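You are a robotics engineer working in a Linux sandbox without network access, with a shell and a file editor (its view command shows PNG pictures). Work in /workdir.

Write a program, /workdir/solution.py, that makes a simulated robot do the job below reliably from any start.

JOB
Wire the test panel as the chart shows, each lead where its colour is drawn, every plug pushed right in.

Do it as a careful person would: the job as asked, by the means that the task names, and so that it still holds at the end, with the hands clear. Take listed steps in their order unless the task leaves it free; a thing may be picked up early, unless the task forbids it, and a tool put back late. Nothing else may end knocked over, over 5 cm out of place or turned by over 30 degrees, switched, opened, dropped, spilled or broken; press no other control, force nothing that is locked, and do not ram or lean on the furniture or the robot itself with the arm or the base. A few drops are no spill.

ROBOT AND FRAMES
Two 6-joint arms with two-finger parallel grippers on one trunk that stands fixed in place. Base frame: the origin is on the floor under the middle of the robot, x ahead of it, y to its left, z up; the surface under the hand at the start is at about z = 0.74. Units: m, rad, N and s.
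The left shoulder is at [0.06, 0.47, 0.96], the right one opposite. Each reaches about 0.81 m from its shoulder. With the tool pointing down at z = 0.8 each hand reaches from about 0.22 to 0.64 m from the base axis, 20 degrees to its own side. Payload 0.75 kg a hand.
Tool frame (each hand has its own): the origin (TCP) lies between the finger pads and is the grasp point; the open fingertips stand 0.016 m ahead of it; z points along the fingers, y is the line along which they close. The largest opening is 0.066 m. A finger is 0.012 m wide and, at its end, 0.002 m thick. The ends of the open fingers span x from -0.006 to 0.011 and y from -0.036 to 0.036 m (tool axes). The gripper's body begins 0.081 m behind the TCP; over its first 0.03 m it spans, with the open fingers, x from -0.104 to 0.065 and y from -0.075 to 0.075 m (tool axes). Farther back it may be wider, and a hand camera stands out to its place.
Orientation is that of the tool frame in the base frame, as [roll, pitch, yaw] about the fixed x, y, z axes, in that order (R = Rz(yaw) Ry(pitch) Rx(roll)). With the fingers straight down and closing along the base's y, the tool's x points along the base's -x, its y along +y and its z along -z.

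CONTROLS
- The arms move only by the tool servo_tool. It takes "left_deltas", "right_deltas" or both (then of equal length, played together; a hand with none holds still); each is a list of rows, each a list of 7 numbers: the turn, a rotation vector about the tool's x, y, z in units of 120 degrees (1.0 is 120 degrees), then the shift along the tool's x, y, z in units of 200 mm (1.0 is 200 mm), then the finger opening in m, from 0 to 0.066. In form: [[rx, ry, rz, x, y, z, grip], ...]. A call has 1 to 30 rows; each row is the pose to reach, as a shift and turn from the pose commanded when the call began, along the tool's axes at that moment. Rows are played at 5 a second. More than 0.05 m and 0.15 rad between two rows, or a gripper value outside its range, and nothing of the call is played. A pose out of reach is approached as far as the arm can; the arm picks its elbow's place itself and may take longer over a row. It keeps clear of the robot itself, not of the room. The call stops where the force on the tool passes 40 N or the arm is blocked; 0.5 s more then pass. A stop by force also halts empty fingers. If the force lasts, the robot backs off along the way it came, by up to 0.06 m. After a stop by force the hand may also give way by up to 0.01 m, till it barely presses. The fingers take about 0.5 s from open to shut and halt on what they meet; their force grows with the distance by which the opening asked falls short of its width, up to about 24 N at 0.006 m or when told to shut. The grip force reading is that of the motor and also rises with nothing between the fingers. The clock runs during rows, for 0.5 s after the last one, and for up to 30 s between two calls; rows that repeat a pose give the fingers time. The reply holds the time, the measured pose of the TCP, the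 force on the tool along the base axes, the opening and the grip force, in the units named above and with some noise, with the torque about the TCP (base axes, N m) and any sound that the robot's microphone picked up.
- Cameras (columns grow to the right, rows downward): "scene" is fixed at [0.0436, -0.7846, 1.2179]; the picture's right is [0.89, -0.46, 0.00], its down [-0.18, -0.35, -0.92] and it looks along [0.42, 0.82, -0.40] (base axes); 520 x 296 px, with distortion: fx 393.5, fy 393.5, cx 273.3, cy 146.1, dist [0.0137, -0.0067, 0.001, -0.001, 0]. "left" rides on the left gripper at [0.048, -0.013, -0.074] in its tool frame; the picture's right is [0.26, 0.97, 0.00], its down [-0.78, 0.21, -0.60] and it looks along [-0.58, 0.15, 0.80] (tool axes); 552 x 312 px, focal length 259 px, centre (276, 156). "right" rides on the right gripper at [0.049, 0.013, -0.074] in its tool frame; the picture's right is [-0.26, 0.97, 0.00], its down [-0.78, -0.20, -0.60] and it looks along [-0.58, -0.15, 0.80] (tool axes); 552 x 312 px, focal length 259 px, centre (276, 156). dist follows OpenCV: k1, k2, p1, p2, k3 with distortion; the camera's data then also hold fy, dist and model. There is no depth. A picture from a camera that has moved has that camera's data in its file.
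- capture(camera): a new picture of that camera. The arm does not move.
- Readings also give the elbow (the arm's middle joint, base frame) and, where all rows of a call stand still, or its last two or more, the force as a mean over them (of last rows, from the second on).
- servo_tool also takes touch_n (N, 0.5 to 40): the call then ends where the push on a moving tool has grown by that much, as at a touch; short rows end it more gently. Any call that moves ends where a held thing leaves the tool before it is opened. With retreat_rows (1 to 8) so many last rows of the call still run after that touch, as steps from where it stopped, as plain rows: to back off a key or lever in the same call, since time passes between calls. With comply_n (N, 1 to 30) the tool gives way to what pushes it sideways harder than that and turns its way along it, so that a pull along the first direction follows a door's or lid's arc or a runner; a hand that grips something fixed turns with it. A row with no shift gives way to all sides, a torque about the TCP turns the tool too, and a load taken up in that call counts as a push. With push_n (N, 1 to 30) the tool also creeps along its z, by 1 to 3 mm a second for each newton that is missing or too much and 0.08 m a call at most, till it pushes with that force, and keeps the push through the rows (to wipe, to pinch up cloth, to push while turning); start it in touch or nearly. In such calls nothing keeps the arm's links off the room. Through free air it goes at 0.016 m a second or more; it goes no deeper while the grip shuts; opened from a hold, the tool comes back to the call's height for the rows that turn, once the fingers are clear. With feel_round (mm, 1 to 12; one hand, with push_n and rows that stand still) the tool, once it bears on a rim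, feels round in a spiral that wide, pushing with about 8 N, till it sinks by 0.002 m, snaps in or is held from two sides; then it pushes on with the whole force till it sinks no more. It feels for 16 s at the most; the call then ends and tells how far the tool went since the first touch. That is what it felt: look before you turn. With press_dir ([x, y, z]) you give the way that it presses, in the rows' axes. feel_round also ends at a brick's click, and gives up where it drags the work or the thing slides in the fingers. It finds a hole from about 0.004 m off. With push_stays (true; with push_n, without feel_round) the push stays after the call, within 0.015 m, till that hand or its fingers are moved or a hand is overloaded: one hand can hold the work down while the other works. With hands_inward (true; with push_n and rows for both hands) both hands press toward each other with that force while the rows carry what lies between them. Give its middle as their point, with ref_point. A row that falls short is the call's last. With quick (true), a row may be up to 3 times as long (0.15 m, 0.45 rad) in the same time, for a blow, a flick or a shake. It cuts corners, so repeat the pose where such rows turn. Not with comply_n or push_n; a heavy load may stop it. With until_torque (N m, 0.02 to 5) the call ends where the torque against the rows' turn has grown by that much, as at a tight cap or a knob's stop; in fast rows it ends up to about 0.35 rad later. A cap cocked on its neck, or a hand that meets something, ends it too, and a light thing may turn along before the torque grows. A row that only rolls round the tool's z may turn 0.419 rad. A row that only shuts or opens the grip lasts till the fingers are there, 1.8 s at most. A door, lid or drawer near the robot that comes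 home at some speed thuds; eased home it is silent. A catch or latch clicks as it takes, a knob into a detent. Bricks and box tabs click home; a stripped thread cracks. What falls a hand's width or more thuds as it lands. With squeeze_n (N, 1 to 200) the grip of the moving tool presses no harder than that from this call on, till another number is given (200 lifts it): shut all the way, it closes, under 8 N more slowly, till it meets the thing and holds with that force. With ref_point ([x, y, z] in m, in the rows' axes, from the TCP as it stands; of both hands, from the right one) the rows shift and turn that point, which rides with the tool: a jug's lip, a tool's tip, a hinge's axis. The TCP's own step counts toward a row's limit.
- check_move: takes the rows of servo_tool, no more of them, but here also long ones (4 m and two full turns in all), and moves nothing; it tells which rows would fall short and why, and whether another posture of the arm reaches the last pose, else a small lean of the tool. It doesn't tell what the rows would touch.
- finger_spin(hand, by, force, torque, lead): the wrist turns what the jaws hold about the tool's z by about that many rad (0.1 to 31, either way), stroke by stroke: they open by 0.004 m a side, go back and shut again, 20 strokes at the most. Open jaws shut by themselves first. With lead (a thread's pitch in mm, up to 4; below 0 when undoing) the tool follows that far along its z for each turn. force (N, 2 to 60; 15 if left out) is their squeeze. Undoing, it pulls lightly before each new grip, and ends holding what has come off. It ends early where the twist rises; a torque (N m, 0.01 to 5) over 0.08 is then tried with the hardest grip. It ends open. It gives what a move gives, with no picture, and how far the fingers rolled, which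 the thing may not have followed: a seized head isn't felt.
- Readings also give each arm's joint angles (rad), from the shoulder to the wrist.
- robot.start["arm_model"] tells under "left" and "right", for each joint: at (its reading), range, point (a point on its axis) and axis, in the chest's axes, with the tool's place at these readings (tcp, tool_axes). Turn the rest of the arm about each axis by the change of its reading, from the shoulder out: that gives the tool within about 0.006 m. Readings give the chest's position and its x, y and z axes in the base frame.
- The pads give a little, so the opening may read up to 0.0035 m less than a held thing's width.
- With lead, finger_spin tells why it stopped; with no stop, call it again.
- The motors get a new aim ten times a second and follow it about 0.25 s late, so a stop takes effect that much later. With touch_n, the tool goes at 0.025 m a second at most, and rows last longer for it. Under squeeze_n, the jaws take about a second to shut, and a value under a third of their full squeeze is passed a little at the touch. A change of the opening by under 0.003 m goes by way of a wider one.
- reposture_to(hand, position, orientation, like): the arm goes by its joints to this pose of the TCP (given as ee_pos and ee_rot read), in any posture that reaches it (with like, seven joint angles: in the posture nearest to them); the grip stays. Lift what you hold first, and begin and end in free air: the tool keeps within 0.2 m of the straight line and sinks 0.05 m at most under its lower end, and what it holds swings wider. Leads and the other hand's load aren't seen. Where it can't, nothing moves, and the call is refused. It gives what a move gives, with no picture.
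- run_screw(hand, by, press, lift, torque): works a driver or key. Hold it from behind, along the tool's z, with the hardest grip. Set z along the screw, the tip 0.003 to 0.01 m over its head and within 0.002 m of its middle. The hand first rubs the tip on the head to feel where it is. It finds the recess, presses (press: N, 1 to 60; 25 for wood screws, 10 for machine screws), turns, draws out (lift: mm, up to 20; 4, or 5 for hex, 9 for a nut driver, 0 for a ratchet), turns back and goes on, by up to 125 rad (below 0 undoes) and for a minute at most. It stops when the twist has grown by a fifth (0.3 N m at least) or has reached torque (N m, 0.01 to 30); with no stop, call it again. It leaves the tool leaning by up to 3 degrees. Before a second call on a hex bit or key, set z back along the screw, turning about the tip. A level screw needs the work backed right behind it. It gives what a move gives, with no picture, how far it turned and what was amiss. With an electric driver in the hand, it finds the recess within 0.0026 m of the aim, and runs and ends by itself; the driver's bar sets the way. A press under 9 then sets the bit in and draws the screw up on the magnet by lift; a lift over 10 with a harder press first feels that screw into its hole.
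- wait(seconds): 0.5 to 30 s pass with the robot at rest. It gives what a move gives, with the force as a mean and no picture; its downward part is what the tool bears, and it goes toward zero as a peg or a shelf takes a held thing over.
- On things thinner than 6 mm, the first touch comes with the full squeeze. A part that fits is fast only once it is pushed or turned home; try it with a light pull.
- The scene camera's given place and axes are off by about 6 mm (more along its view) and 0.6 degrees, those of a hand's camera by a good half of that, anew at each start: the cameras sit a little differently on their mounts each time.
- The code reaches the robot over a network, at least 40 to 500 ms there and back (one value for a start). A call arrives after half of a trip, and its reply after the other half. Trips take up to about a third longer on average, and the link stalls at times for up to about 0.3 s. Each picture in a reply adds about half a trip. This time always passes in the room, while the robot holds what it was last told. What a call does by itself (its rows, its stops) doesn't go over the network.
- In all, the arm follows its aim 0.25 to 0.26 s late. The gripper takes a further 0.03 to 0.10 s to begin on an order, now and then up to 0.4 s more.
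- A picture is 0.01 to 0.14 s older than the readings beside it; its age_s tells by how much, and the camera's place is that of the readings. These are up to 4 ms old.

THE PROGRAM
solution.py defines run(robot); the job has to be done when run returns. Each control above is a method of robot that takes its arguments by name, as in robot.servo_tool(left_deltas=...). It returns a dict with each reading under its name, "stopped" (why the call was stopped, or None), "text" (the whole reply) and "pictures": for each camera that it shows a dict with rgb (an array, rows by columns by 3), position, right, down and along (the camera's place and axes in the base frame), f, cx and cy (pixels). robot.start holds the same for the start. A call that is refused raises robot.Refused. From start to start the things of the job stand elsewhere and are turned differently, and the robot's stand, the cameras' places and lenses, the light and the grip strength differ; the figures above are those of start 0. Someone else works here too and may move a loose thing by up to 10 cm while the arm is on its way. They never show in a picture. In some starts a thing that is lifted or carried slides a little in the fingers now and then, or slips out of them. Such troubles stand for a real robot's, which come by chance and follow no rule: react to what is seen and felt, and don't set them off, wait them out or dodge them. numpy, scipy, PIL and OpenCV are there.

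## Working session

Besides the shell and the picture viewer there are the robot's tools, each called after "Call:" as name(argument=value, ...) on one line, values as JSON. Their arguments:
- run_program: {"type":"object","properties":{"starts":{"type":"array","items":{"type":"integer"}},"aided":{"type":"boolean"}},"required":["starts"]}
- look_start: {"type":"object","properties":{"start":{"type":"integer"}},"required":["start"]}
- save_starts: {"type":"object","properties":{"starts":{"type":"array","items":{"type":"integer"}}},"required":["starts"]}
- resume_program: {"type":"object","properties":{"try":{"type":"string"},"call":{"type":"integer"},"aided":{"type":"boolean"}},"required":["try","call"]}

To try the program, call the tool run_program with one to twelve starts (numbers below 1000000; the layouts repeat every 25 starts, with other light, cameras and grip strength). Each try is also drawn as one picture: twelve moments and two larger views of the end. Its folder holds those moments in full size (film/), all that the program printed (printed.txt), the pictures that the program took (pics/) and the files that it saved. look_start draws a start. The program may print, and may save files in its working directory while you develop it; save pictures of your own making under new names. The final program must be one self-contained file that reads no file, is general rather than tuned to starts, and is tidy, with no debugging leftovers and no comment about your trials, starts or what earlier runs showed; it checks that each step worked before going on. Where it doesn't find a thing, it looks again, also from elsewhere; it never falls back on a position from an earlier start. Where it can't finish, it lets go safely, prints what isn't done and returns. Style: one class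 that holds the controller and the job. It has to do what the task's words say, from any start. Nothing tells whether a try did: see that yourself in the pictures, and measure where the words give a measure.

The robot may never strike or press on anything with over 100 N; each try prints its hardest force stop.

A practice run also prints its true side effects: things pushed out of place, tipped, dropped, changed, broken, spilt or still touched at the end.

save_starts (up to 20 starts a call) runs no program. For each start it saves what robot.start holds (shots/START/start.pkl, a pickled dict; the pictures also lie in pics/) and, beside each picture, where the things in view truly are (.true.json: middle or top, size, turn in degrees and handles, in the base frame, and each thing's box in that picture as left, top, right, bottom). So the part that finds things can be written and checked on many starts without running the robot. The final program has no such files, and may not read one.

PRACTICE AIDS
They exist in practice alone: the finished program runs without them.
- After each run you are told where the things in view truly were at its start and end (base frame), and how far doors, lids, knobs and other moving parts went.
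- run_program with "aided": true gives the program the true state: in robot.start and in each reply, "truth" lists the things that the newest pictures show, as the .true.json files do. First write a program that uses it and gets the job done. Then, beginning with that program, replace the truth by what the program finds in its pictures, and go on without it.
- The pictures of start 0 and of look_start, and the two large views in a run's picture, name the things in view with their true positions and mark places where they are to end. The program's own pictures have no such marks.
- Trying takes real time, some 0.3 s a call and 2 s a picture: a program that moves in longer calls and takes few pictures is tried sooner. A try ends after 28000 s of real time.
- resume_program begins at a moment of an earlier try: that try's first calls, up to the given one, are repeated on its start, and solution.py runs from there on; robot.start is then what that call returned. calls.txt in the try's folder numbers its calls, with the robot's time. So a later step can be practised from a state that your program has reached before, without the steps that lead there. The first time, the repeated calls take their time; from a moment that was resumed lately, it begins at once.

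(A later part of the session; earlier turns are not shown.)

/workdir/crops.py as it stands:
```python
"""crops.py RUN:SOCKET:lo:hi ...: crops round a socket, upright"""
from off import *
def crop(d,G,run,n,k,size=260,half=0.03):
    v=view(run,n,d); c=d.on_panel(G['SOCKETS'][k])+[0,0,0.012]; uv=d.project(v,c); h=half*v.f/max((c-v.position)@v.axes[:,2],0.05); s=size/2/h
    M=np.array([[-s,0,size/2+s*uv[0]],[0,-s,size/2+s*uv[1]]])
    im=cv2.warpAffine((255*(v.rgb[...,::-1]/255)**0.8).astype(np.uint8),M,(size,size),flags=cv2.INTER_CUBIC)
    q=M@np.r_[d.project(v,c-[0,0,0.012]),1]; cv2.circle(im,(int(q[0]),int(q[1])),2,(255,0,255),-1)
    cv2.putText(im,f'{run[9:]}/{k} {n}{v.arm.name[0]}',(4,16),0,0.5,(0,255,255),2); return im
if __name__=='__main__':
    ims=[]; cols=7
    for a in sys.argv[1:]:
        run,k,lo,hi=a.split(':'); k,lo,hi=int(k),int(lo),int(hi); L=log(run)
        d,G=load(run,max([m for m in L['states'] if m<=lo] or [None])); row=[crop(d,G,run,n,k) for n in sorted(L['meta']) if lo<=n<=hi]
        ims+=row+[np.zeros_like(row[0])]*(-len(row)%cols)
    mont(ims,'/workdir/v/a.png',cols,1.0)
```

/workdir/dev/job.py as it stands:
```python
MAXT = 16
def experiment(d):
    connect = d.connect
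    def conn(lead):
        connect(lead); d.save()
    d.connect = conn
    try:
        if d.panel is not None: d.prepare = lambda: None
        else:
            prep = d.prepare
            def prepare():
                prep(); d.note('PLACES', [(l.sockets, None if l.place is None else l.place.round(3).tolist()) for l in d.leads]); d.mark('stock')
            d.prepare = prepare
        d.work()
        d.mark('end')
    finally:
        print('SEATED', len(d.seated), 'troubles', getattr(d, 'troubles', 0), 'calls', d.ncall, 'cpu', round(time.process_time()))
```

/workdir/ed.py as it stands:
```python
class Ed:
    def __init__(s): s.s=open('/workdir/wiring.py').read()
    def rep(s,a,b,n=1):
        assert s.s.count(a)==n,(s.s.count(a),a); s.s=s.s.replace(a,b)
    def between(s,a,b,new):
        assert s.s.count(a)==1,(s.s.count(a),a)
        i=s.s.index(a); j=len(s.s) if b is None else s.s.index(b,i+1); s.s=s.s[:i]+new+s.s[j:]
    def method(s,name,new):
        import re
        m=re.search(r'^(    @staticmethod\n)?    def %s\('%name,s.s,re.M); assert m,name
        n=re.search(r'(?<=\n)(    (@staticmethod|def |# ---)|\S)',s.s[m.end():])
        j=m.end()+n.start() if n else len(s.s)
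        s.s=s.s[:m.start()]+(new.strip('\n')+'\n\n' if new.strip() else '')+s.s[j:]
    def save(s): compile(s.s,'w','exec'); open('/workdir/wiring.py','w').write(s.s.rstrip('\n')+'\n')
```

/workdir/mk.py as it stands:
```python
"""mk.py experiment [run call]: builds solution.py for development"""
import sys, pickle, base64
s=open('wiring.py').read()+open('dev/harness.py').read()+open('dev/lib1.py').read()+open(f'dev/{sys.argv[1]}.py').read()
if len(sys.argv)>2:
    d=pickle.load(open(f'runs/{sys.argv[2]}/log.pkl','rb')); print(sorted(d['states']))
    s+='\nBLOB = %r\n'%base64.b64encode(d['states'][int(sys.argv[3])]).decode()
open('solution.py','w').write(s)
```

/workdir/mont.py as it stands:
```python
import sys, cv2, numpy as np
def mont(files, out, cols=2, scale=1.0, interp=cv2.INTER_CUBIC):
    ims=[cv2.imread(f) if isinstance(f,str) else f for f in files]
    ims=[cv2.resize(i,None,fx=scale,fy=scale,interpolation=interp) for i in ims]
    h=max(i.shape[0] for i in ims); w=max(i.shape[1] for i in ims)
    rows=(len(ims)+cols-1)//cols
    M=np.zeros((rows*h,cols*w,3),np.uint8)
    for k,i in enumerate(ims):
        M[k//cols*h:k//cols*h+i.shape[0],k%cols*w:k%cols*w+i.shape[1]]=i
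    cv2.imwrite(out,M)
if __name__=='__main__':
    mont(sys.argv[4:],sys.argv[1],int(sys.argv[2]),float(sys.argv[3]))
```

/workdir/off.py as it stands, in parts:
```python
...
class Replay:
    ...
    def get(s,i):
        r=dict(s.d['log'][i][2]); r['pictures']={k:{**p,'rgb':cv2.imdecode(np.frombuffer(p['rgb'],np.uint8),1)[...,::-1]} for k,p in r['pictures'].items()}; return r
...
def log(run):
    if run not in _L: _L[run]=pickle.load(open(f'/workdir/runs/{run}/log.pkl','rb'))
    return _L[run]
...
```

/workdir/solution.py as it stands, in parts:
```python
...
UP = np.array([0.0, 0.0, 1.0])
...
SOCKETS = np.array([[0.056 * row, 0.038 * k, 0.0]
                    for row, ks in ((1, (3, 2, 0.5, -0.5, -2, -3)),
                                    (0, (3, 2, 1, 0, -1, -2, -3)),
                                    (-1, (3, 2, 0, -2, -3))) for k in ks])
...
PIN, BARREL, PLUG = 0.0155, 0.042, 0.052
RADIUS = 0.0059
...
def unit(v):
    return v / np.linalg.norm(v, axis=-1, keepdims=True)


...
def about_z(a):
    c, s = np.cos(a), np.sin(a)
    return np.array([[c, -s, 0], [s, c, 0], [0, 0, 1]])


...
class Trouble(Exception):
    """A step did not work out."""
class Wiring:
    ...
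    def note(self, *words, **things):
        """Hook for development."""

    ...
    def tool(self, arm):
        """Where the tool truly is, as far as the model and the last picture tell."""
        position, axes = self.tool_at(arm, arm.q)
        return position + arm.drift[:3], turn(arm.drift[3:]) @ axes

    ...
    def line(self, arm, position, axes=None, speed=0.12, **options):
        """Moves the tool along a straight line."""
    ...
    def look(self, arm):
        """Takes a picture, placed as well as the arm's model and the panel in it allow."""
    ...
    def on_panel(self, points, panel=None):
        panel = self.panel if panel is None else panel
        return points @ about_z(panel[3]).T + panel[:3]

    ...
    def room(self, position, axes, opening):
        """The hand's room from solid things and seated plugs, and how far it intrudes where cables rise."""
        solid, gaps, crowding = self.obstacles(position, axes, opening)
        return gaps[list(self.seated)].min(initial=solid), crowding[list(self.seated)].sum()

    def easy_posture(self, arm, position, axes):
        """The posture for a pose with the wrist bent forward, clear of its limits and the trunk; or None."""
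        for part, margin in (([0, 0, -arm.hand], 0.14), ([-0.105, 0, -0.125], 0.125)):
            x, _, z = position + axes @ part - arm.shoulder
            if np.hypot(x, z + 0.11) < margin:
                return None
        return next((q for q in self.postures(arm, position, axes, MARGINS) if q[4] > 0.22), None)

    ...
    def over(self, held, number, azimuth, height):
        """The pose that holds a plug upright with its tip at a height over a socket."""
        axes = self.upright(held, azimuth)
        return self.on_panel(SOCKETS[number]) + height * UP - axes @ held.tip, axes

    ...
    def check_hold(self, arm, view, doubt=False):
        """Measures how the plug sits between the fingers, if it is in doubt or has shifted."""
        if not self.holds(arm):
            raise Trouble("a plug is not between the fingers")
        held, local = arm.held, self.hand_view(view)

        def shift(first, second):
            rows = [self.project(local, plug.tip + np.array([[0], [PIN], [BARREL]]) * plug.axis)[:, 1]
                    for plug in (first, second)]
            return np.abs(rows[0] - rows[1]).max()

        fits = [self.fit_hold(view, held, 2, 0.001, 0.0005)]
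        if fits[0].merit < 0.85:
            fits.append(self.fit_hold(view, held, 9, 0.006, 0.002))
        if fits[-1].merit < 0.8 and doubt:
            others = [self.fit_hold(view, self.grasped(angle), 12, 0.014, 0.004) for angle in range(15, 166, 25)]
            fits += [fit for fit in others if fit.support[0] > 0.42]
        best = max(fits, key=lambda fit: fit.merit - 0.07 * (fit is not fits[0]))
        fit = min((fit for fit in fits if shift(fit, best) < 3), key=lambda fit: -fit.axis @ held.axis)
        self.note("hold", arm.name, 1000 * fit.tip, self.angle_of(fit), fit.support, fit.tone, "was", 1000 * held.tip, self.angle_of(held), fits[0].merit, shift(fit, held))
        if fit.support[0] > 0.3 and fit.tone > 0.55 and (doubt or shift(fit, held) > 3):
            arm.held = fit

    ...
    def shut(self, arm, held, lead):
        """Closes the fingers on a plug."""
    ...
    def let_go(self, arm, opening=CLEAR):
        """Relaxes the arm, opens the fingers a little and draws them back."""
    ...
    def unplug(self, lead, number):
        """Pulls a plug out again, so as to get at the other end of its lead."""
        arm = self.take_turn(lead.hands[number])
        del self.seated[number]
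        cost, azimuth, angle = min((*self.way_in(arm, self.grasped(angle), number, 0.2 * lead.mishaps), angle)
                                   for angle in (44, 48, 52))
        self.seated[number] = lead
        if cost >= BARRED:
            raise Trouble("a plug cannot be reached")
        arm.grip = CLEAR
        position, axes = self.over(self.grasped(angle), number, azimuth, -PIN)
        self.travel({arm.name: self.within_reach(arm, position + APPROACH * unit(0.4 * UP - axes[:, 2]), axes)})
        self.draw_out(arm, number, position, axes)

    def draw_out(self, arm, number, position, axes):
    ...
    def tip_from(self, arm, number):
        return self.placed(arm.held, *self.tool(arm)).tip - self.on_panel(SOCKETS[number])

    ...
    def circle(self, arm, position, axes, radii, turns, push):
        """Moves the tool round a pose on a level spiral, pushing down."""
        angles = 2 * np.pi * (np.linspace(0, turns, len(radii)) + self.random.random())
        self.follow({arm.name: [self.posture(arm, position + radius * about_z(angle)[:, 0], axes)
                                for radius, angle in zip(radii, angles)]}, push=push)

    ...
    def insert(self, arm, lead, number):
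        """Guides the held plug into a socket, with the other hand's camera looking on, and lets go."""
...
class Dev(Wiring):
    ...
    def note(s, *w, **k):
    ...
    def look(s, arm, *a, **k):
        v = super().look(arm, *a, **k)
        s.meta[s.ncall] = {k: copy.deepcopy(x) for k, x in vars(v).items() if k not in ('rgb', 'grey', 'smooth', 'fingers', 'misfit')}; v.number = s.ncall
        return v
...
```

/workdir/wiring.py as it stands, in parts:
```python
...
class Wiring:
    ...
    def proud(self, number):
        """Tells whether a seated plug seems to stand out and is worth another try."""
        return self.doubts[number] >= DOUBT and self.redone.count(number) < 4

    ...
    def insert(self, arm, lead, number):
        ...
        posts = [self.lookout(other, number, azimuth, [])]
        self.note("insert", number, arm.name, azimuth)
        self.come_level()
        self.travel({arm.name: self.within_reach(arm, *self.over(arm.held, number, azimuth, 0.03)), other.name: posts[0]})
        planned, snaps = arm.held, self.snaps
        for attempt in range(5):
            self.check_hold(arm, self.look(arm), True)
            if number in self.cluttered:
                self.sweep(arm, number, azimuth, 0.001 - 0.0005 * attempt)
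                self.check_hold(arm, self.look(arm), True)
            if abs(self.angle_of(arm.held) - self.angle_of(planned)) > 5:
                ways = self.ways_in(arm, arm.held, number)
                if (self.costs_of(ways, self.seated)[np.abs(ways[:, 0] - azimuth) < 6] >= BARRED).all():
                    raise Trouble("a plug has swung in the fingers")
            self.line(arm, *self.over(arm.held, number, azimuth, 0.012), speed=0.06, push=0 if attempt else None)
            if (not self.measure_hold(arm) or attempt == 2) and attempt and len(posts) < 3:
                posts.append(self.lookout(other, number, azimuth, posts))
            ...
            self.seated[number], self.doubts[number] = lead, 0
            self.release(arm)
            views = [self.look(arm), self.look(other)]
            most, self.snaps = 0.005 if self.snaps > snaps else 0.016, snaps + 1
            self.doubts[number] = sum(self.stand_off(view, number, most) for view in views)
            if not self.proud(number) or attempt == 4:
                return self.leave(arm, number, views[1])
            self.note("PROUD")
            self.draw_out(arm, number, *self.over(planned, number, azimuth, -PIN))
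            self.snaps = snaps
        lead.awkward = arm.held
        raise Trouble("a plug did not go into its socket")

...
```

```bash
cd /workdir; cat > /tmp/e47.py <<'E'
import sys; sys.path.insert(0,'/workdir')
from ed import Ed
e=Ed()
e.method('sweep','''
    def sweep(self, arm, number, azimuth, lowest):
        """Bends cables away from a socket, leading the pin round it as widely as there is room.

        A second, low round makes up for the errors of height found in the first.
        """
        centre, axes = self.over(arm.held, number, azimuth, 0)
        least, start = min(self.room(centre, axes, 2 * RADIUS)[0], 0.002), 8 * self.random.random()
        corners = [centre + 0.002 * UP]
        for step in range(10):
            goals = centre + np.linspace(0.022, 0.008, 8)[:, None] * about_z((start + step) * np.pi / 4)[:, 0]
            corners.append(next((goal for goal in goals if self.easy_posture(arm, goal, axes) is not None
                                 and self.room(goal, axes, 2 * RADIUS)[0] >= least), goals[-1]))
        errors = np.zeros(len(corners))
        for height in (0.01, lowest):
            for k, corner in enumerate(corners):
                self.line(arm, corner + (height - errors[k]) * UP, axes, push=0)
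                errors[k] = self.tip_from(arm, number)[2] - height
                self.note("skim", 1000 * self.tip_from(arm, number))
                if errors[k] + height < -0.0025:
                    break
            errors[0] = min(errors.mean(), 0)
            self.line(arm, self.tool(arm)[0] + (0.012 - errors[0] - self.tip_from(arm, number)[2]) * UP, push=0)
        self.cluttered.discard(number)
''')
e.rep("self.sweep(arm, number, azimuth, 0.001 - 0.0005 * attempt)","self.sweep(arm, number, azimuth, 0.003 - 0.001 * attempt)")
e.rep('''        self.draw_out(arm, number, position, axes)
''','''        free = arm.lead
        for back in (0.015, 0, 0):
            self.look(arm)
            self.line(arm, position - back * axes[:, 2], axes, speed=0.05)
        arm.lead = free
        self.draw_out(arm, number)
''')
e.method('draw_out','''
    def draw_out(self, arm, number):
        """Grasps the seated plug that stands between the fingers and works it out of its socket."""
        position, axes = self.tool(arm)
        held = SimpleNamespace(tip=axes.T @ (self.on_panel(SOCKETS[number]) - PIN * UP - position) * [1, 0, 1],
                               axis=unit(axes.T @ UP * [1, 0, 1]))
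        try:
            self.shut(arm, held, self.seated[number])
            position, axes = self.over(held, number, np.degrees(np.arctan2(axes[1, 2], axes[0, 2])), -0.011)
            for pull in (15, 19, 23, 27):
                with suppress(Trouble):
                    self.line(arm, position, axes, speed=0.03, push=-pull)
                    if self.tip_from(arm, number)[2] < 0:
                        self.circle(arm, position, axes, [0.003] * 12 + [0], 2, -pull)
                self.check_hold(arm, self.look(arm))
                self.note("pulled", pull, 1000 * self.tip_from(arm, number), self.reply[arm.name + "_ft_force"])
                if self.tip_from(arm, number)[2] > -0.001:
                    if self.proud(number):
                        self.cluttered.add(number)
                        self.redone.append(number)
                    del self.seated[number]
                    return
            raise Trouble("a plug did not come out")
        except Trouble:
            self.let_go(arm)
            raise
''')
e.rep("self.draw_out(arm, number, *self.over(planned, number, azimuth, -PIN))","self.draw_out(arm, number)")
e.rep("for angle in range(15, 166, 25)]","for angle in range(-10, 166, 25)]")
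e.save()
s=open('/workdir/dev/job.py').read()
s=s.replace("    connect = d.connect\n","    connect = d.connect; d.peek = globals().get('BLOB') is not None\n")
open('/workdir/dev/job.py','w').write(s)
E
python /tmp/e47.py; python mk.py job 042_start34 721; sed -i 's/^MAXT = 16/MAXT = 4/' solution.py
```

```text
[50, 63, 78, 100, 108, 123, 130, 144, 151, 166, 182, 197, 214, 237, 259, 274, 289, 309, 331, 345, 361, 382, 402, 417, 432, 452, 469, 484, 499, 523, 544, 558, 573, 598, 617, 632, 649, 674, 691, 706, 721, 740, 747, 793, 850, 922, 996, 1007, 1017, 1027, 1037, 1070, 1087, 1112, 1133, 1144, 1154]
```

Call:
resume_program(try="runs/042_start34", call=721)

```text
start 34: the program ran to its end; ended at 2118 s after 263 calls; force stops 0; side effects: none; picture: runs/047_start34/film.png
truly, at the start (base frame, m): red test lead middle [0.37, -0.236, 0.754]; red test plug middle [0.35, -0.14, 0.757], turned -97.0 degrees; red test plug middle [0.39, -0.14, 0.757], turned -86.0 degrees; orange test lead middle [0.45, 0.376, 0.754]; orange test plug middle [0.43, 0.28, 0.757], turned -96.0 degrees; orange test plug middle [0.47, 0.28, 0.757], turned -84.0 degrees; yellow test lead middle [0.292, 0.034, 0.754]; yellow test plug middle [0.272, 0.13, 0.757], turned -72.0 degrees; yellow test plug middle [0.312, 0.13, 0.757], turned -106.0 degrees; black test lead middle [0.53, -0.236, 0.754]; black test plug middle [0.51, -0.14, 0.757], turned -106.0 degrees; black test plug middle [0.55, -0.14, 0.757], turned -57.0 degrees; pink test lead middle [0.29, 0.376, 0.754]; pink test plug middle [0.27, 0.28, 0.757], turned -116.0 degrees; pink test plug middle [0.31, 0.28, 0.757], turned -57.0 degrees; blue test lead middle [0.53, 0.376, 0.754]
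truly, at the end (base frame, m): red test lead middle [0.549, 0.128, 0.853]; red test plug middle [0.496, 0.089, 0.803], turned -155.0 degrees; red test plug middle [0.496, 0.146, 0.803], turned 153.0 degrees; orange test lead middle [0.55, 0.021, 0.836]; orange test plug middle [0.496, 0.051, 0.803], turned -10.0 degrees; orange test plug middle [0.496, -0.006, 0.803], turned 51.0 degrees; yellow test lead middle [0.464, -0.09, 0.829]; yellow test plug middle [0.44, -0.044, 0.803], turned 146.0 degrees; yellow test plug middle [0.496, -0.044, 0.803], turned -107.0 degrees; black test lead middle [0.464, 0.145, 0.816]; black test plug middle [0.44, 0.184, 0.803], turned -141.0 degrees; black test plug middle [0.496, 0.184, 0.803], turned 91.0 degrees; pink test lead middle [0.45, 0.05, 0.833]; pink test plug middle [0.44, 0.146, 0.804], turned 158.0 degrees; pink test plug middle [0.384, -0.006, 0.803], turned -29.0 degrees; blue test lead middle [0.45, 0.015, 0.851]
All leads are plugged in as the chart shows.
SEATED 18 troubles 3 calls 984 cpu 95
```

```bash
cd /workdir; awk '!(/ fix /||/ hold /||(/SEAT/ && n==$1 && c++>1)){print} {if($1!=n){c=0}; n=$1}' runs/047_start34/notes.txt | cut -c1-150
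```

```text
 721  1624    19 lay left 20.04 [0.3888 0.0687 0.7978] [-0.7354 -0.6776 0] [0.3378 -0.3686 -0.866] [-0.4796 -0.4419 0.7581] 87
 729  1651    71 withdraw left 1 1 [-0.0199 0.0228 0.0515] [0.1111 -0.1284 -0.9855]
 730  1654    90 lay right 16.13 [0.3045 0.1075 0.7558] [0.7473 0.6645 0] [0.096 0.2404 -0.9659] [0.4474 0.3978 0.801] 90
 737  1683   135 withdraw right 1 1 [-0.0059 -0.0143 0.058] [0.0645 0.1564 -0.9856]
 738  1685   140 share {9: 'right', 15: 'left'}
 743  1697   152 few left 3 3 [-0.3084 -0.2053 -0.1801]
 743  1697   153 found [([0.402, 0.1, 0.796], [0.39, 0.92, 0.01], [0.24, 0.15], [0.35]), ([0.394, 0.152, 0.817], [-0.53, 0.7, 0.48], [0.15, 0.19], [0.
 745  1704   159 found [([0.289, 0.096, 0.742], [0.52, 0.86, 0.02], [0.15, 0.15, 0.68], [0.51]), ([0.298, 0.157, 0.785], [0.35, 0.88, 0.32], [0.15, 0.
 749  1712   166 few left 2 2 [-0.5963 -0.2942 -0.2934]
 749  1712   168 found [([0.297, 0.125, 0.754], [-0.24, -0.94, -0.26], [0.57, 0.58], [0.34, 0.3]), ([0.292, 0.109, 0.749], [0.49, 0.87, -0.03], [0.7, 
 749  1712   168 flat 2.019 -0.2592 0.5778 [0.3426 0.2951] 0.5781 [0.2805 0.2555]
 749  1712   168 flat 6.799 -0.02665 0.5318 [0.5101 0.1895] 0.5605 [0.5835 0.3634]
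 749  1712   170 pick (9, 15) left 0.5235 48 [0.2167 0.6331 -0.7431]
 751  1720   176 flat 0.01206 -0.01487 0.4528 [0.1739] 0.4547 [0.2117]
 751  1720   176 lost [0.2971 0.1283 0.7558] 0.4547 [0.2117]
 751  1720   176 TROUBLE a plug is not where it was seen
 756  1726   180 withdraw left 1 1 [-0.0132 -0.0388 0.0439] [0.0544 0.1602 -0.9856]
 759  1731   183 MARK (9, 15)
 761  1734   187 few left 3 3 [-0.7445 -0.6312 0.1917]
 763  1738   192 found [([0.295, 0.122, 0.754], [0.45, 0.35, -0.82], [0.49, 0.63], [0.24, 0.29]), ([0.3, 0.125, 0.744], [-0.22, -0.14, 0.97], [0.46, 0
 763  1738   192 flat -1.569 -0.992 0.5227 [0.4344 0.2012] 0.3258 [0.1569 0.2296]
 763  1738   193 pick (9, 15) left 0.97 48 [0.1515 0.6518 -0.7431]
 765  1745   208 few left 2 2 [0.2124 -0.4617 -0.9816]
 765  1745   208 flat -1.262 -0.06134 0.1281 [0.0729] 0.1531 [0.0981]
 765  1745   208 lost [0.2923 0.1279 0.7558] 0.1531 [0.0981]
 765  1745   208 TROUBLE a plug is not where it was seen
 770  1750   217 withdraw left 1 1 [-0.0089 -0.0383 0.0458] [0.0384 0.1671 -0.9852]
 772  1755   221 MARK (9, 15)
 776  1761   228 found [([0.283, 0.13, 0.756], [0.99, 0.13, -0.06], [0.81, 0.73], [0.39, 0.55]), ([0.294, 0.131, 0.754], [-0.77, 0.0, 0.63], [0.58, 0.
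 776  1761   229 flat 3.112 0.7868 0.4732 [0.4011] 0.4599 [0.333]
 776  1761   229 pick (9, 15) left 9.777 105 [0.1235 0.2275 -0.9659]
 779  1772   238 flat 0.3068 -0.006714 0.7795 [0.4599] 0.7795 [0.4793]
 779  1772   238 plug [0.3943 0.1065 0.7978] [0.5291 0.8486 0.0001] [0.4793] 0.7795 [0 0 0] miss [9.4 -0.4 43.9]
 781  1775   246 flat -0.2334 0.02594 0.7353 [0.488] 0.7325 [0.3959]
 781  1775   246 plug [0.3944 0.1065 0.7979] [0.5303 0.8478 0.0003] [0.3959] 0.7325 [0.063 -0.0171 0.0569] miss [3.8 0.5 13.1]
 783  1778   254 flat -0.4386 0.01229 0.7154 [0.4387] 0.7105 [0.3867]
 783  1778   254 plug [0.3942 0.1065 0.7979] [0.5364 0.844 0.0002] [0.3867] 0.7105 [-0.2059 0.0763 -0.0195] miss [1.5 0.6 4.2]
 785  1780   260 flat -0.0905 0.02947 0.7215 [0.4297] 0.7215 [0.4009]
 785  1780   260 plug [0.3941 0.1065 0.7979] [0.53 0.848 0.0002] [0.4009] 0.7215 [-0.0378 -0.0204 -0.0053] miss [1.4 0.4 4.1]
 788  1784   272 MARK (9, 15)
 795  1810   315 in air [0.3605 -0.0253 0.954] [-0.5311 -0.2563 0.8076] [0.9173 0.7891] [0.7978 0.7596] cable [17.5 -20.7 122.9]
 795  1810   317 air grasp right 1.626 40 -0.1961 [0.8389 -0.2794 -0.467] 0.05829
 797  1817   323 plug [0.3614 -0.0251 0.9544] [-0.5149 -0.2753 0.8118] [0.8349] 0.9025 [0 0 0] miss [0.4 2.5 41.6]
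 799  1819   326 plug [0.3607 -0.0246 0.9542] [-0.5247 -0.2649 0.809] [0.7694] 0.8658 [-0.6607 0.5728 -0.1169] miss [0.7 0.4 13.4]
 801  1821   329 plug [0.3608 -0.0245 0.9545] [-0.5166 -0.2743 0.8111] [0.7027] 0.8564 [0.0783 0.0247 0.2545] miss [1.9 -0.1 -1.6]
 803  1823   331 plug [0.3605 -0.0244 0.9543] [-0.5215 -0.2709 0.8091] [0.7468] 0.8561 [-0.2486 0.1732 -0.254] miss [0.7969 0.2358 -0.6052]
 805  1826   335 MARK (9, 15)
 816  1853   376 in air [0.3138 -0.009 0.9334] [-0.0495 -0.2392 0.9697] [0.9536 0.9607] [0.6066 0.7353] cable [16.2 7 123.5]
 816  1853   378 air grasp left 0.7935 45 -0.1961 [0.7461 0.0543 -0.6636] 0.02575
 818  1857   382 plug [0.3121 -0.0091 0.9341] [-0.0198 -0.231 0.9728] [0.6839] 0.9676 [0 0 0] miss [0.7 0.1 39.5]
 820  1860   385 plug [0.3113 -0.0093 0.9342] [-0.0264 -0.2298 0.9729] [0.7338] 0.9745 [-0.7726 -0.2014 0.147] miss [-0.3 -0.9 13.3]
 822  1862   387 plug [0.3094 -0.0095 0.9346] [-0.0097 -0.2268 0.9739] [0.7116] 0.9611 [-1.9 -0.2 0.4] miss [2.4 -0.1 -2.3]
 824  1864   390 plug [0.3097 -0.0093 0.9345] [-0.0358 -0.2261 0.9734] [0.6756] 0.9684 [0.2671 0.2089 -0.0848] miss [0.5201 0.0081 -1.436]
 826  1866   392 MARK (9, 15)
 826  1866   394 insert 9 right 20
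 833  1882   419 stereo [23.7 -0.1 34.5] 39.17 [0.5028 0.2618] moved [-0.7 -0.2 2.6]
 838  1889   431 hover [0.2 -0.1 4.2] 0.9709 1.1
 839  1891   435 dip [-1.4 -0.8 -2.8] [-3.3, -5.5, 3.4]
 840  1897   449 rub [-1.1 -0.3 -5.5] [-6.9, -14.0, 2.5]
 841  1899   454 dip [-1.1 -0.2 -5.6] [-7.5, -13.3, 4.6]
 843  1900   459 push 0 [-1 -0.4 -4.9] [-3.0, -1.1, 7.4]
 844  1903   464 push 3 [-1.2 -0.2 -10.9] [0.8, 5.7, 4.7]
 845  1904   468 REPLY heard: snap
 845  1904   468 push 7 [0 0.6 -16.6] [-7.6, -11.1, 17.9]
 846  1905   471 push 11 [-0 0.7 -16.6] [0.1, 2.4, 15.8]
 850  1908   481 SEAT 9 right True 1.25 16.68 -1.344
 850  1908   481 SEAT 9 left True 2.5 10.6 0.9508
 852  1911   488 withdraw right 1 1 [-0.0554 -0.025 0.0524] [0.1606 0.0561 -0.9854]
 854  1915   494 tug 0.3307
 855  1915   495 SEAT 9 right True -1 5.24 -1.687
 857  1917   497 tug 0.4295
 857  1917   497 MARK (9, 15)
 857  1917   498 insert 15 left 0
 862  1927   517 stereo [23.2 0.1 30.9] 43.2 [0.2817 0.4438] moved [-0.2442 0.4232 0.9358]
 867  1934   527 hover [1.3 -2.1 7] 0.422 1.1
 868  1935   531 dip [-0.8 -0 -4.9] [-2.1, 3.8, 5.3]
 870  1937   535 push 0 [-0.2 0.3 -9.1] [-3.8, 2.1, 8.4]
 871  1938   539 push 3 [-0.3 -0 -11.3] [-6.2, 5.0, 14.1]
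 872  1940   542 REPLY heard: snap
 872  1940   542 push 7 [0 0.1 -15.5] [-5.6, 3.6, 18.8]
 873  1941   545 push 11 [-0.1 0.2 -15.4] [-0.1, -3.3, 12.0]
 876  1943   552 few left 3 3 [0.1922 -0.569 -0.0164]
 877  1943   555 SEAT 15 left True -1 14.56 -6.033
 877  1943   555 SEAT 15 right True 0.25 12.56 -0.3258
 879  1947   562 withdraw left 1 1 [-0.0513 -0.0006 0.0544] [0.1668 0.0003 -0.986]
 881  1950   567 tug 0.4344
 882  1950   568 SEAT 15 left True -1 19.81 -4.234
 884  1953   570 tug 0.5247
 884  1953   570 MARK (9, 15)
 893  1973   586 SEAT 0 left True 1.75 20.36 0.748
 893  1973   586 SEAT 0 left True 0.25 21.12 -0.7515
 893  1973   586 inspect 0 0.6852 0.2272 False doubt 0 -7.441
 893  1973   586 inspect 6 0.6982 0.7931 False doubt 0 -14.54
 893  1973   586 inspect 1 0.6235 0.6293 False doubt 0 -11.8
 893  1973   586 inspect 2 0.3865 0 False doubt 0 -8.378
 893  1973   586 inspect 3 0.2998 0.3068 False doubt 0 -3.19
 893  1973   586 inspect 4 0.5801 0.5794 False doubt 0 -9.857
 893  1973   587 inspect 5 0.7026 0.5415 False doubt 0 -10.94
 893  1973   587 inspect 12 0.8371 0.433 False doubt 0 -7.683
 893  1973   587 inspect 11 0.5001 0.6854 False doubt 0 -0.257
 893  1973   587 inspect 14 0.5636 0.8568 False doubt 0 -3.466
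 893  1973   587 inspect 10 0.5702 0.4425 False doubt 0 -14.48
 893  1973   587 inspect 13 0.4625 0 False doubt 0 -6.027
 893  1973   587 inspect 7 0.605 0.6497 False doubt 0 -7.505
 893  1973   587 inspect 16 0.641 0.7637 False doubt 0 -3.821
 893  1973   587 inspect 8 0.6013 0.3716 False doubt 0 3.99
 893  1973   587 inspect 17 0.15 0 False doubt 0 -0.1502
 893  1973   587 inspect 9 0.7236 0.7871 False doubt -2.081 -5.654
 893  1973   588 inspect 15 0.5885 0.0722 False doubt -10.59 -7.101
 893  1973   588 share {8: 'left', 17: 'right'}
 904  1994   641 TROUBLE the fingers missed a plug
 908  1997   644 withdraw left 1 1 [-0.0409 0.011 0.0417] [0.1582 -0.0457 -0.9863]
 911  2002   647 MARK (8, 17)
 921  2016   682 few left 3 3 [-0.0046 0.0821 0.5678]
 921  2016   682 pulled 15 [4.7 -5.7 20.4] [-0.1, 1.2, -6.7]
 921  2016   682 MARK (8, 17)
 921  2016   682 insert 8 left -15
 922  2024   706 REPLY heard: pop
 923  2024   709 few left 2 2 [-0.2581 0.3882 0.2342]
 924  2026   716 skim [-0.1 -1 11.9]
 925  2027   720 skim [12.4 -3.5 9.6]
 926  2028   725 skim [4 5.6 10]
 927  2029   731 skim [-8.9 13.3 10.3]
 928  2030   736 skim [-9 8.4 11]
 929  2031   739 skim [-17.5 0.3 10.2]
 930  2032   744 skim [-8.6 -15.1 9.2]
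 931  2033   747 skim [4.5 -18 8.6]
 932  2034   752 skim [14.1 -15.8 10.2]
 933  2036   756 skim [10.5 -2.8 9.2]
 934  2037   760 skim [2.9 7.1 9.9]
 936  2039   768 skim [-0.3 -1.2 4.6]
 937  2040   773 skim [10.9 -2.3 4.2]
 938  2041   777 skim [3.3 6.4 3.9]
 939  2042   783 skim [-6.6 14.6 5]
 940  2043   788 skim [-9.1 7.6 4.2]
 941  2044   793 skim [-18.3 -1.4 5.4]
 942  2045   798 skim [-9.7 -15.6 5.1]
 943  2046   803 skim [6.2 -17.2 5.6]
 944  2047   808 skim [15.1 -14.6 3.8]
 945  2048   813 skim [10.9 -1.8 4.6]
 946  2049   818 skim [2.1 7.9 4.9]
 950  2053   837 few left 2 3 [-0.2494 0.2866 0.0826]
 951  2053   842 stereo [23.7 -0 28] 46.6 [0.328 0.4284] moved [-0.7482 -0.0327 1.11]
 952  2055   847 hover [1.3 -1.6 7.2] 0.1428 0.5
 953  2057   856 dip [-0.5 0.4 -2.7] [-0.8, 1.0, 3.3]
 954  2063   882 rub [-0.2 0.3 -3.9] [4.2, -7.1, -5.0]
 955  2065   889 dip [-0.5 0.3 -4.2] [-3.6, 4.1, 5.5]
 957  2066   898 few left 3 3 [0.3308 -0.1077 -0.099]
 957  2066   898 push 0 [0.1 0.3 -9.1] [-5.4, 3.2, 9.1]
 958  2069   908 push 3 [0.4 0.2 -10.6] [-3.7, 1.0, 13.8]
 959  2070   915 REPLY heard: snap
 959  2070   915 push 7 [0.4 0 -15.2] [-11.2, 11.8, 22.0]
 960  2071   920 push 11 [0.5 -0.1 -15.6] [-7.0, 6.2, 23.9]
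 963  2073   935 few left 2 2 [0.4771 -0.1076 -0.3521]
 964  2073   941 few right 4 5 [-0.0847 0.101 -0.0389]
 964  2073   942 SEAT 8 left True -1 11.35 -4.736
 964  2073   942 SEAT 8 right True 3 11.39 0.3111
 966  2078   959 few left 3 3 [-0.2712 -0.3315 0.0684]
 966  2078   959 withdraw left 1 1 [-0.0528 0.0149 0.0505] [0.1606 -0.0497 -0.9858]
 968  2083   969 tug 0.3269
 969  2083   971 SEAT 8 left True 0 13.02 -0.009065
 971  2086   973 tug 0.321
 971  2086   973 MARK (8, 17)
 980  2107   994 SEAT 0 left True -1 28.57 -3.38
 980  2107   994 SEAT 0 left True 0 20.31 -0.4753
 980  2107   994 inspect 0 0.8808 0.6695 False doubt -7.441 -10.68
 980  2107   994 inspect 6 0.7848 0.8314 False doubt -14.54 -10.68
 980  2107   994 inspect 1 0.3686 0.1751 False doubt -11.8 -8.719
 980  2107   994 inspect 2 0.5198 0.4585 False doubt -8.378 -0.4604
 980  2107   994 inspect 3 0.2666 0.4029 False doubt -3.19 -11.11
 980  2107   994 inspect 4 0.538 0.6683 False doubt -9.857 -9.339
 980  2107   994 inspect 5 0.6913 0.4203 False doubt -10.94 -9.787
 980  2107   994 inspect 12 0.8241 0.5186 False doubt -7.683 -8.283
 980  2107   995 inspect 11 0.4632 0.5879 False doubt -0.257 0.5956
 980  2107   995 inspect 14 0.5718 0.4402 False doubt -3.466 -2.439
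 980  2107   995 inspect 10 0.7811 0.6451 False doubt -14.48 -18.04
 980  2107   995 inspect 13 0.4183 0.191 False doubt -6.027 -5.738
 980  2107   995 inspect 7 0.6761 0.6056 False doubt -7.505 -4.109
 980  2107   995 inspect 16 0.6491 0.7389 False doubt -3.821 -6.794
 980  2107   995 inspect 17 0.15 0 False doubt -0.1502 -1.649
 980  2107   995 inspect 9 0.15 0.5774 False doubt -7.734 -3.287
 980  2107   996 inspect 15 0.5298 0.5307 False doubt -17.69 -9.19
 980  2107   996 inspect 8 0.5222 0.3506 False doubt -4.434 -2.098
 984  2118  1003 MARK end
```

```bash
cd /workdir; python - <<'E'
from off import *
L=log('047_start34')
for n in list(range(894,905))+list(range(912,924)):
    name,a,r=L['log'][n-1-L['first']]
    if name=='capture': continue
    rows=a.get('left_deltas')
    print(n,len(rows) if rows else None,np.round(np.array(rows[-1][3:6])*200,1) if rows else None,rows and rows[-1][6],np.round(r['left_ee_pos'],4),r['left_ft_force'],r['left_width'],r.get('heard'))
E
awk '$1>=894 && $1<=923' runs/047_start34/notes.txt | cut -c1-160; python off.py 047_start34 3 1.1 897-905 913-923 947-951 963-964
```

```text
894 22 [22.8 51.2 37.8] 0.022 [0.4137 0.12   0.8537] [0.7, -1.4, 2.5] 0.022 None
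896 3 [ 2.5 -4.1 28.8] 0.022 [0.4244 0.111  0.829 ] [-6.3, 5.4, 6.3] 0.0222 None
898 2 [ 0.1  2.1 16. ] 0.022 [0.4327 0.1092 0.8223] [-14.2, 13.3, 17.8] 0.0223 None
900 1 [1.8 2.7 3.8] 0.022 [0.4347 0.1095 0.8203] [-15.5, 13.8, 18.0] 0.0222 None
901 1 [0. 0. 0.] 0.0 [0.4387 0.1118 0.8208] [-13.7, 11.4, 18.6] 0.0148 None
902 1 [-13.4  -6.9 -15.8] 0.0 [0.439  0.1117 0.8288] [-3.9, 3.7, 5.4] 0.014 None
903 1 [0. 0. 0.] 0.022 [0.4395 0.1104 0.8331] [-2.4, 3.9, 2.5] 0.0222 None
904 3 [-13.8   0.8 -51.3] 0.022 [0.4138 0.1188 0.8693] [4.2, -6.0, -4.5] 0.0218 None
912 14 [-61.5   4.1 105.1] 0.022 [0.4147 0.1194 0.8546] [0.5, -0.8, 1.9] 0.0218 None
914 4 [ 2.4 -3.5 28.9] 0.022 [0.4278 0.1151 0.8273] [-3.0, 3.7, 2.4] 0.0218 None
916 2 [-0.1  0.2 14.8] 0.022 [0.4376 0.1113 0.8192] [-5.1, 5.2, 5.9] 0.0218 None
918 1 [6.4 6.2 1.5] 0.022 [0.4382 0.1112 0.8187] [0.2, -1.6, 4.6] 0.0216 None
919 1 [0. 0. 0.] 0.0 [0.4391 0.1127 0.8181] [0.0, 0.0, 4.8] 0.0106 None
920 4 [-45.  -12.7 -30.4] 0.0 [0.4444 0.1079 0.8499] [-0.1, 1.2, -6.7] 0.0106 None
922 26 [15.3  9.7 -3.2] 0.0 [0.4371 0.1127 0.8588] [-0.1, -0.8, 2.8] 0.0106 pop
 895  1982   595 fix left 6 6 [-0.1404 0.392 0.8072] [-0.0459 0.1099 -0.0455] 0.124
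 897  1984   602 fix left 6 6 [-0.2428 0.031 0.1203] [0.0864 -0.2994 0.0402] 0.2629
 904  1994   641 TROUBLE the fingers missed a plug
 908  1997   644 withdraw left 1 1 [-0.0409 0.011 0.0417] [0.1582 -0.0457 -0.9863]
 911  2002   647 MARK (8, 17)
 913  2007   650 fix left 4 4 [-0.7085 0.3795 0.309] [0.0714 -0.0795 -0.0112] 0.1471
 915  2009   655 fix left 4 4 [-0.3729 0.3338 0.2097] [0.1051 -0.109 0.0165] 0.1741
 917  2011   662 fix left 5 5 [-0.5703 0.1885 0.5996] [0.0555 -0.0104 0.0948] 0.165
 921  2016   682 few left 3 3 [-0.0046 0.0821 0.5678]
 921  2016   682 hold left [24.5 0.2 27.1] 49.06 [0.4396] 0.8147 was [25.7 0 31.6] 44.31 0.549 10.75
 921  2016   682 pulled 15 [4.7 -5.7 20.4] [-0.1, 1.2, -6.7]
 921  2016   682 MARK (8, 17)
 921  2016   682 insert 8 left -15
 922  2024   706 REPLY heard: pop
 923  2024   709 few left 2 2 [-0.2581 0.3882 0.2342]
 923  2024   709 hold left [24.4 0.3 27.3] 48.31 [0.4079] 0.7988 was [24.5 0.2 27.1] 49.06 0.7274 0.2608
```

View /workdir/v/a.png

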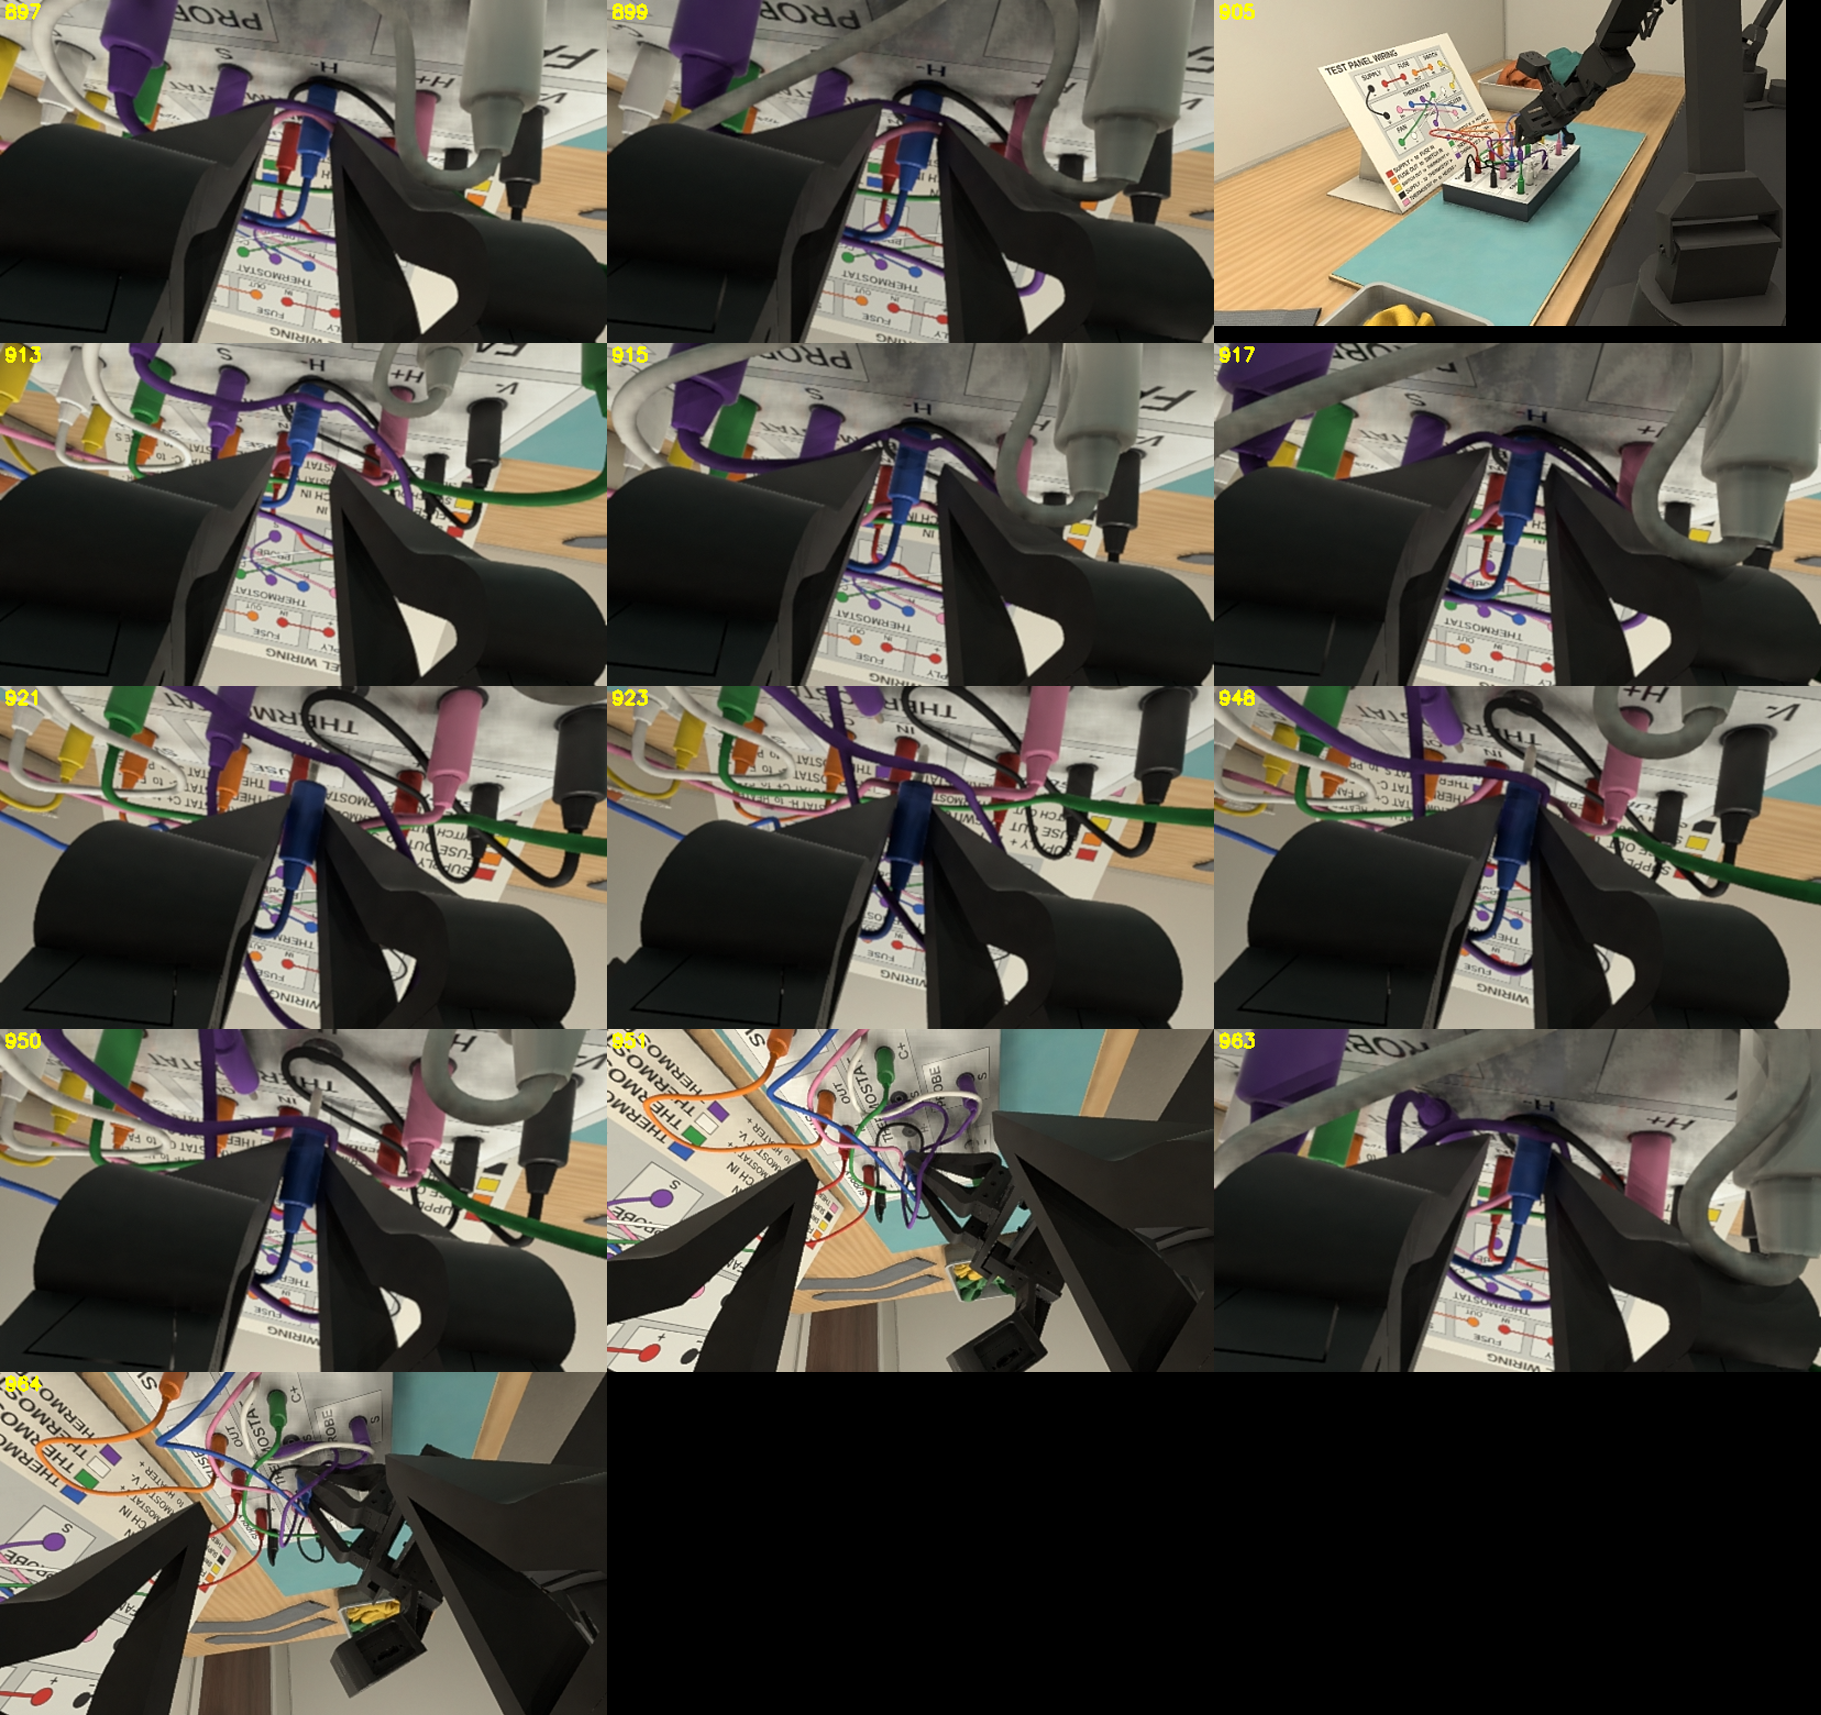

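View /workdir/runs/047_start34/film.png

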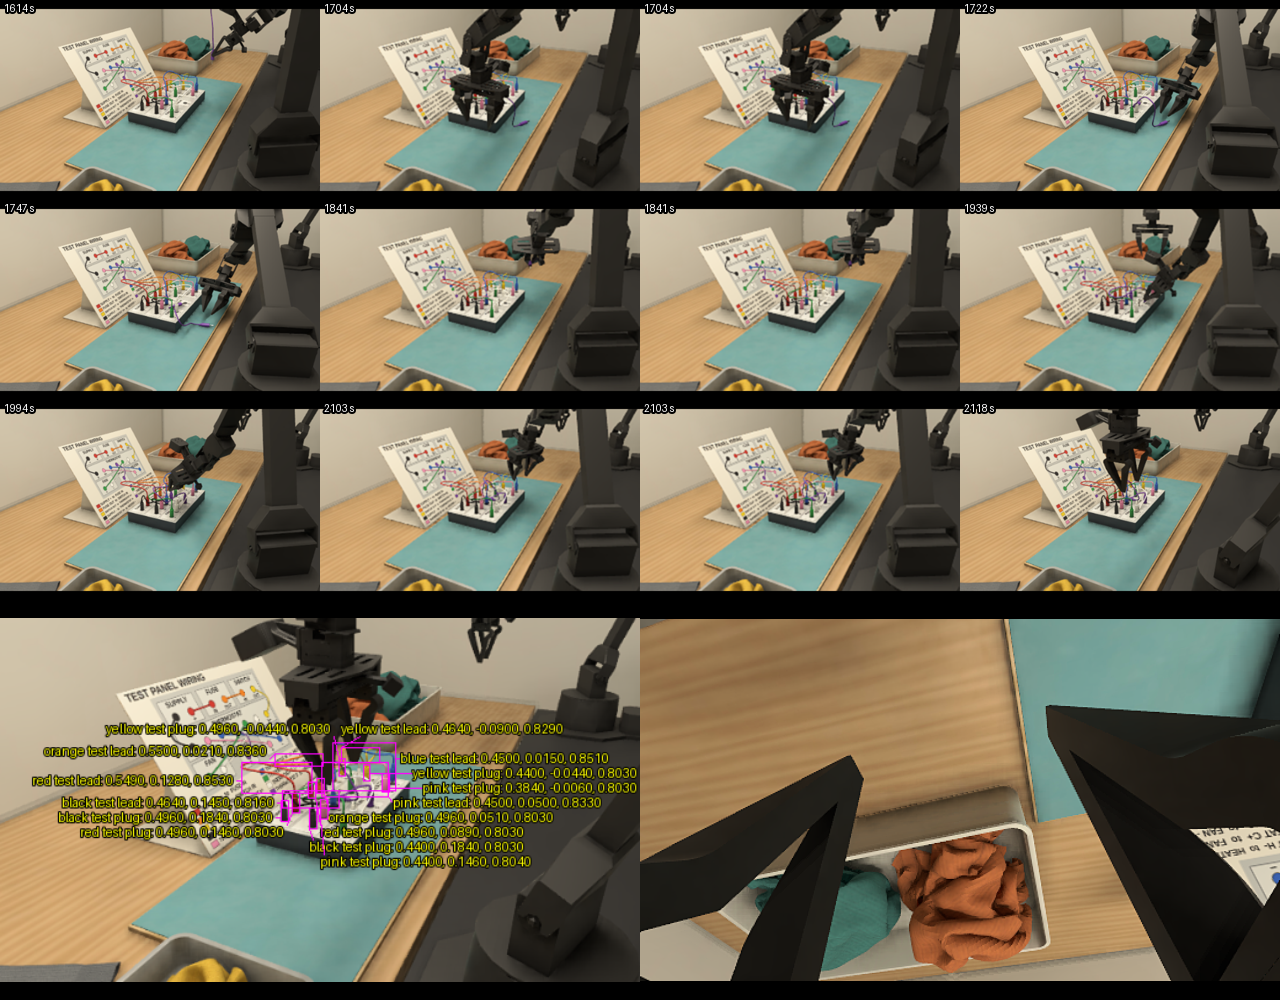

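```bash
cd /workdir; python crops.py 047_start34:8:913:969 047_start34:9:972:983; sed -n '/def plug_merit/,/def open_ground/p' wiring.py
```

```text
    def plug_merit(self, views, likes, middle, axis):
        """How well pictures bear out plugs of a colour, one number for each picture."""
        merits = []
        for view, like in zip(views, likes):
            aside = unit(np.cross(axis, view.position - middle))
            spots = np.array([(s, side) for s in (-0.009, 0, 0.009) for side in (-0.003, 0.003)]
                             + [(s - MIDDLE, 0) for s in (0.046, 0.05, 0.055, 0.004, 0.008, 0.011)])
            points = middle[:, None] + spots[:, :1] * axis[:, None] + spots[:, 1:] * aside[:, None]
            tone = sample(like, self.project(view, points))
            merit = tone[:, :6].mean(axis=1) * (self.outline_score(view, middle - MIDDLE * axis, axis)
                                                + 0.2 * (tone[:, 6:9] - tone[:, 9:]).mean(axis=1))
            merits.append(np.where(self.hidden(view, points[:, :6]).mean(axis=1) > 0.4, 0.15, merit))
        return np.array(merits)

    def open_ground(self, lead, points):
```

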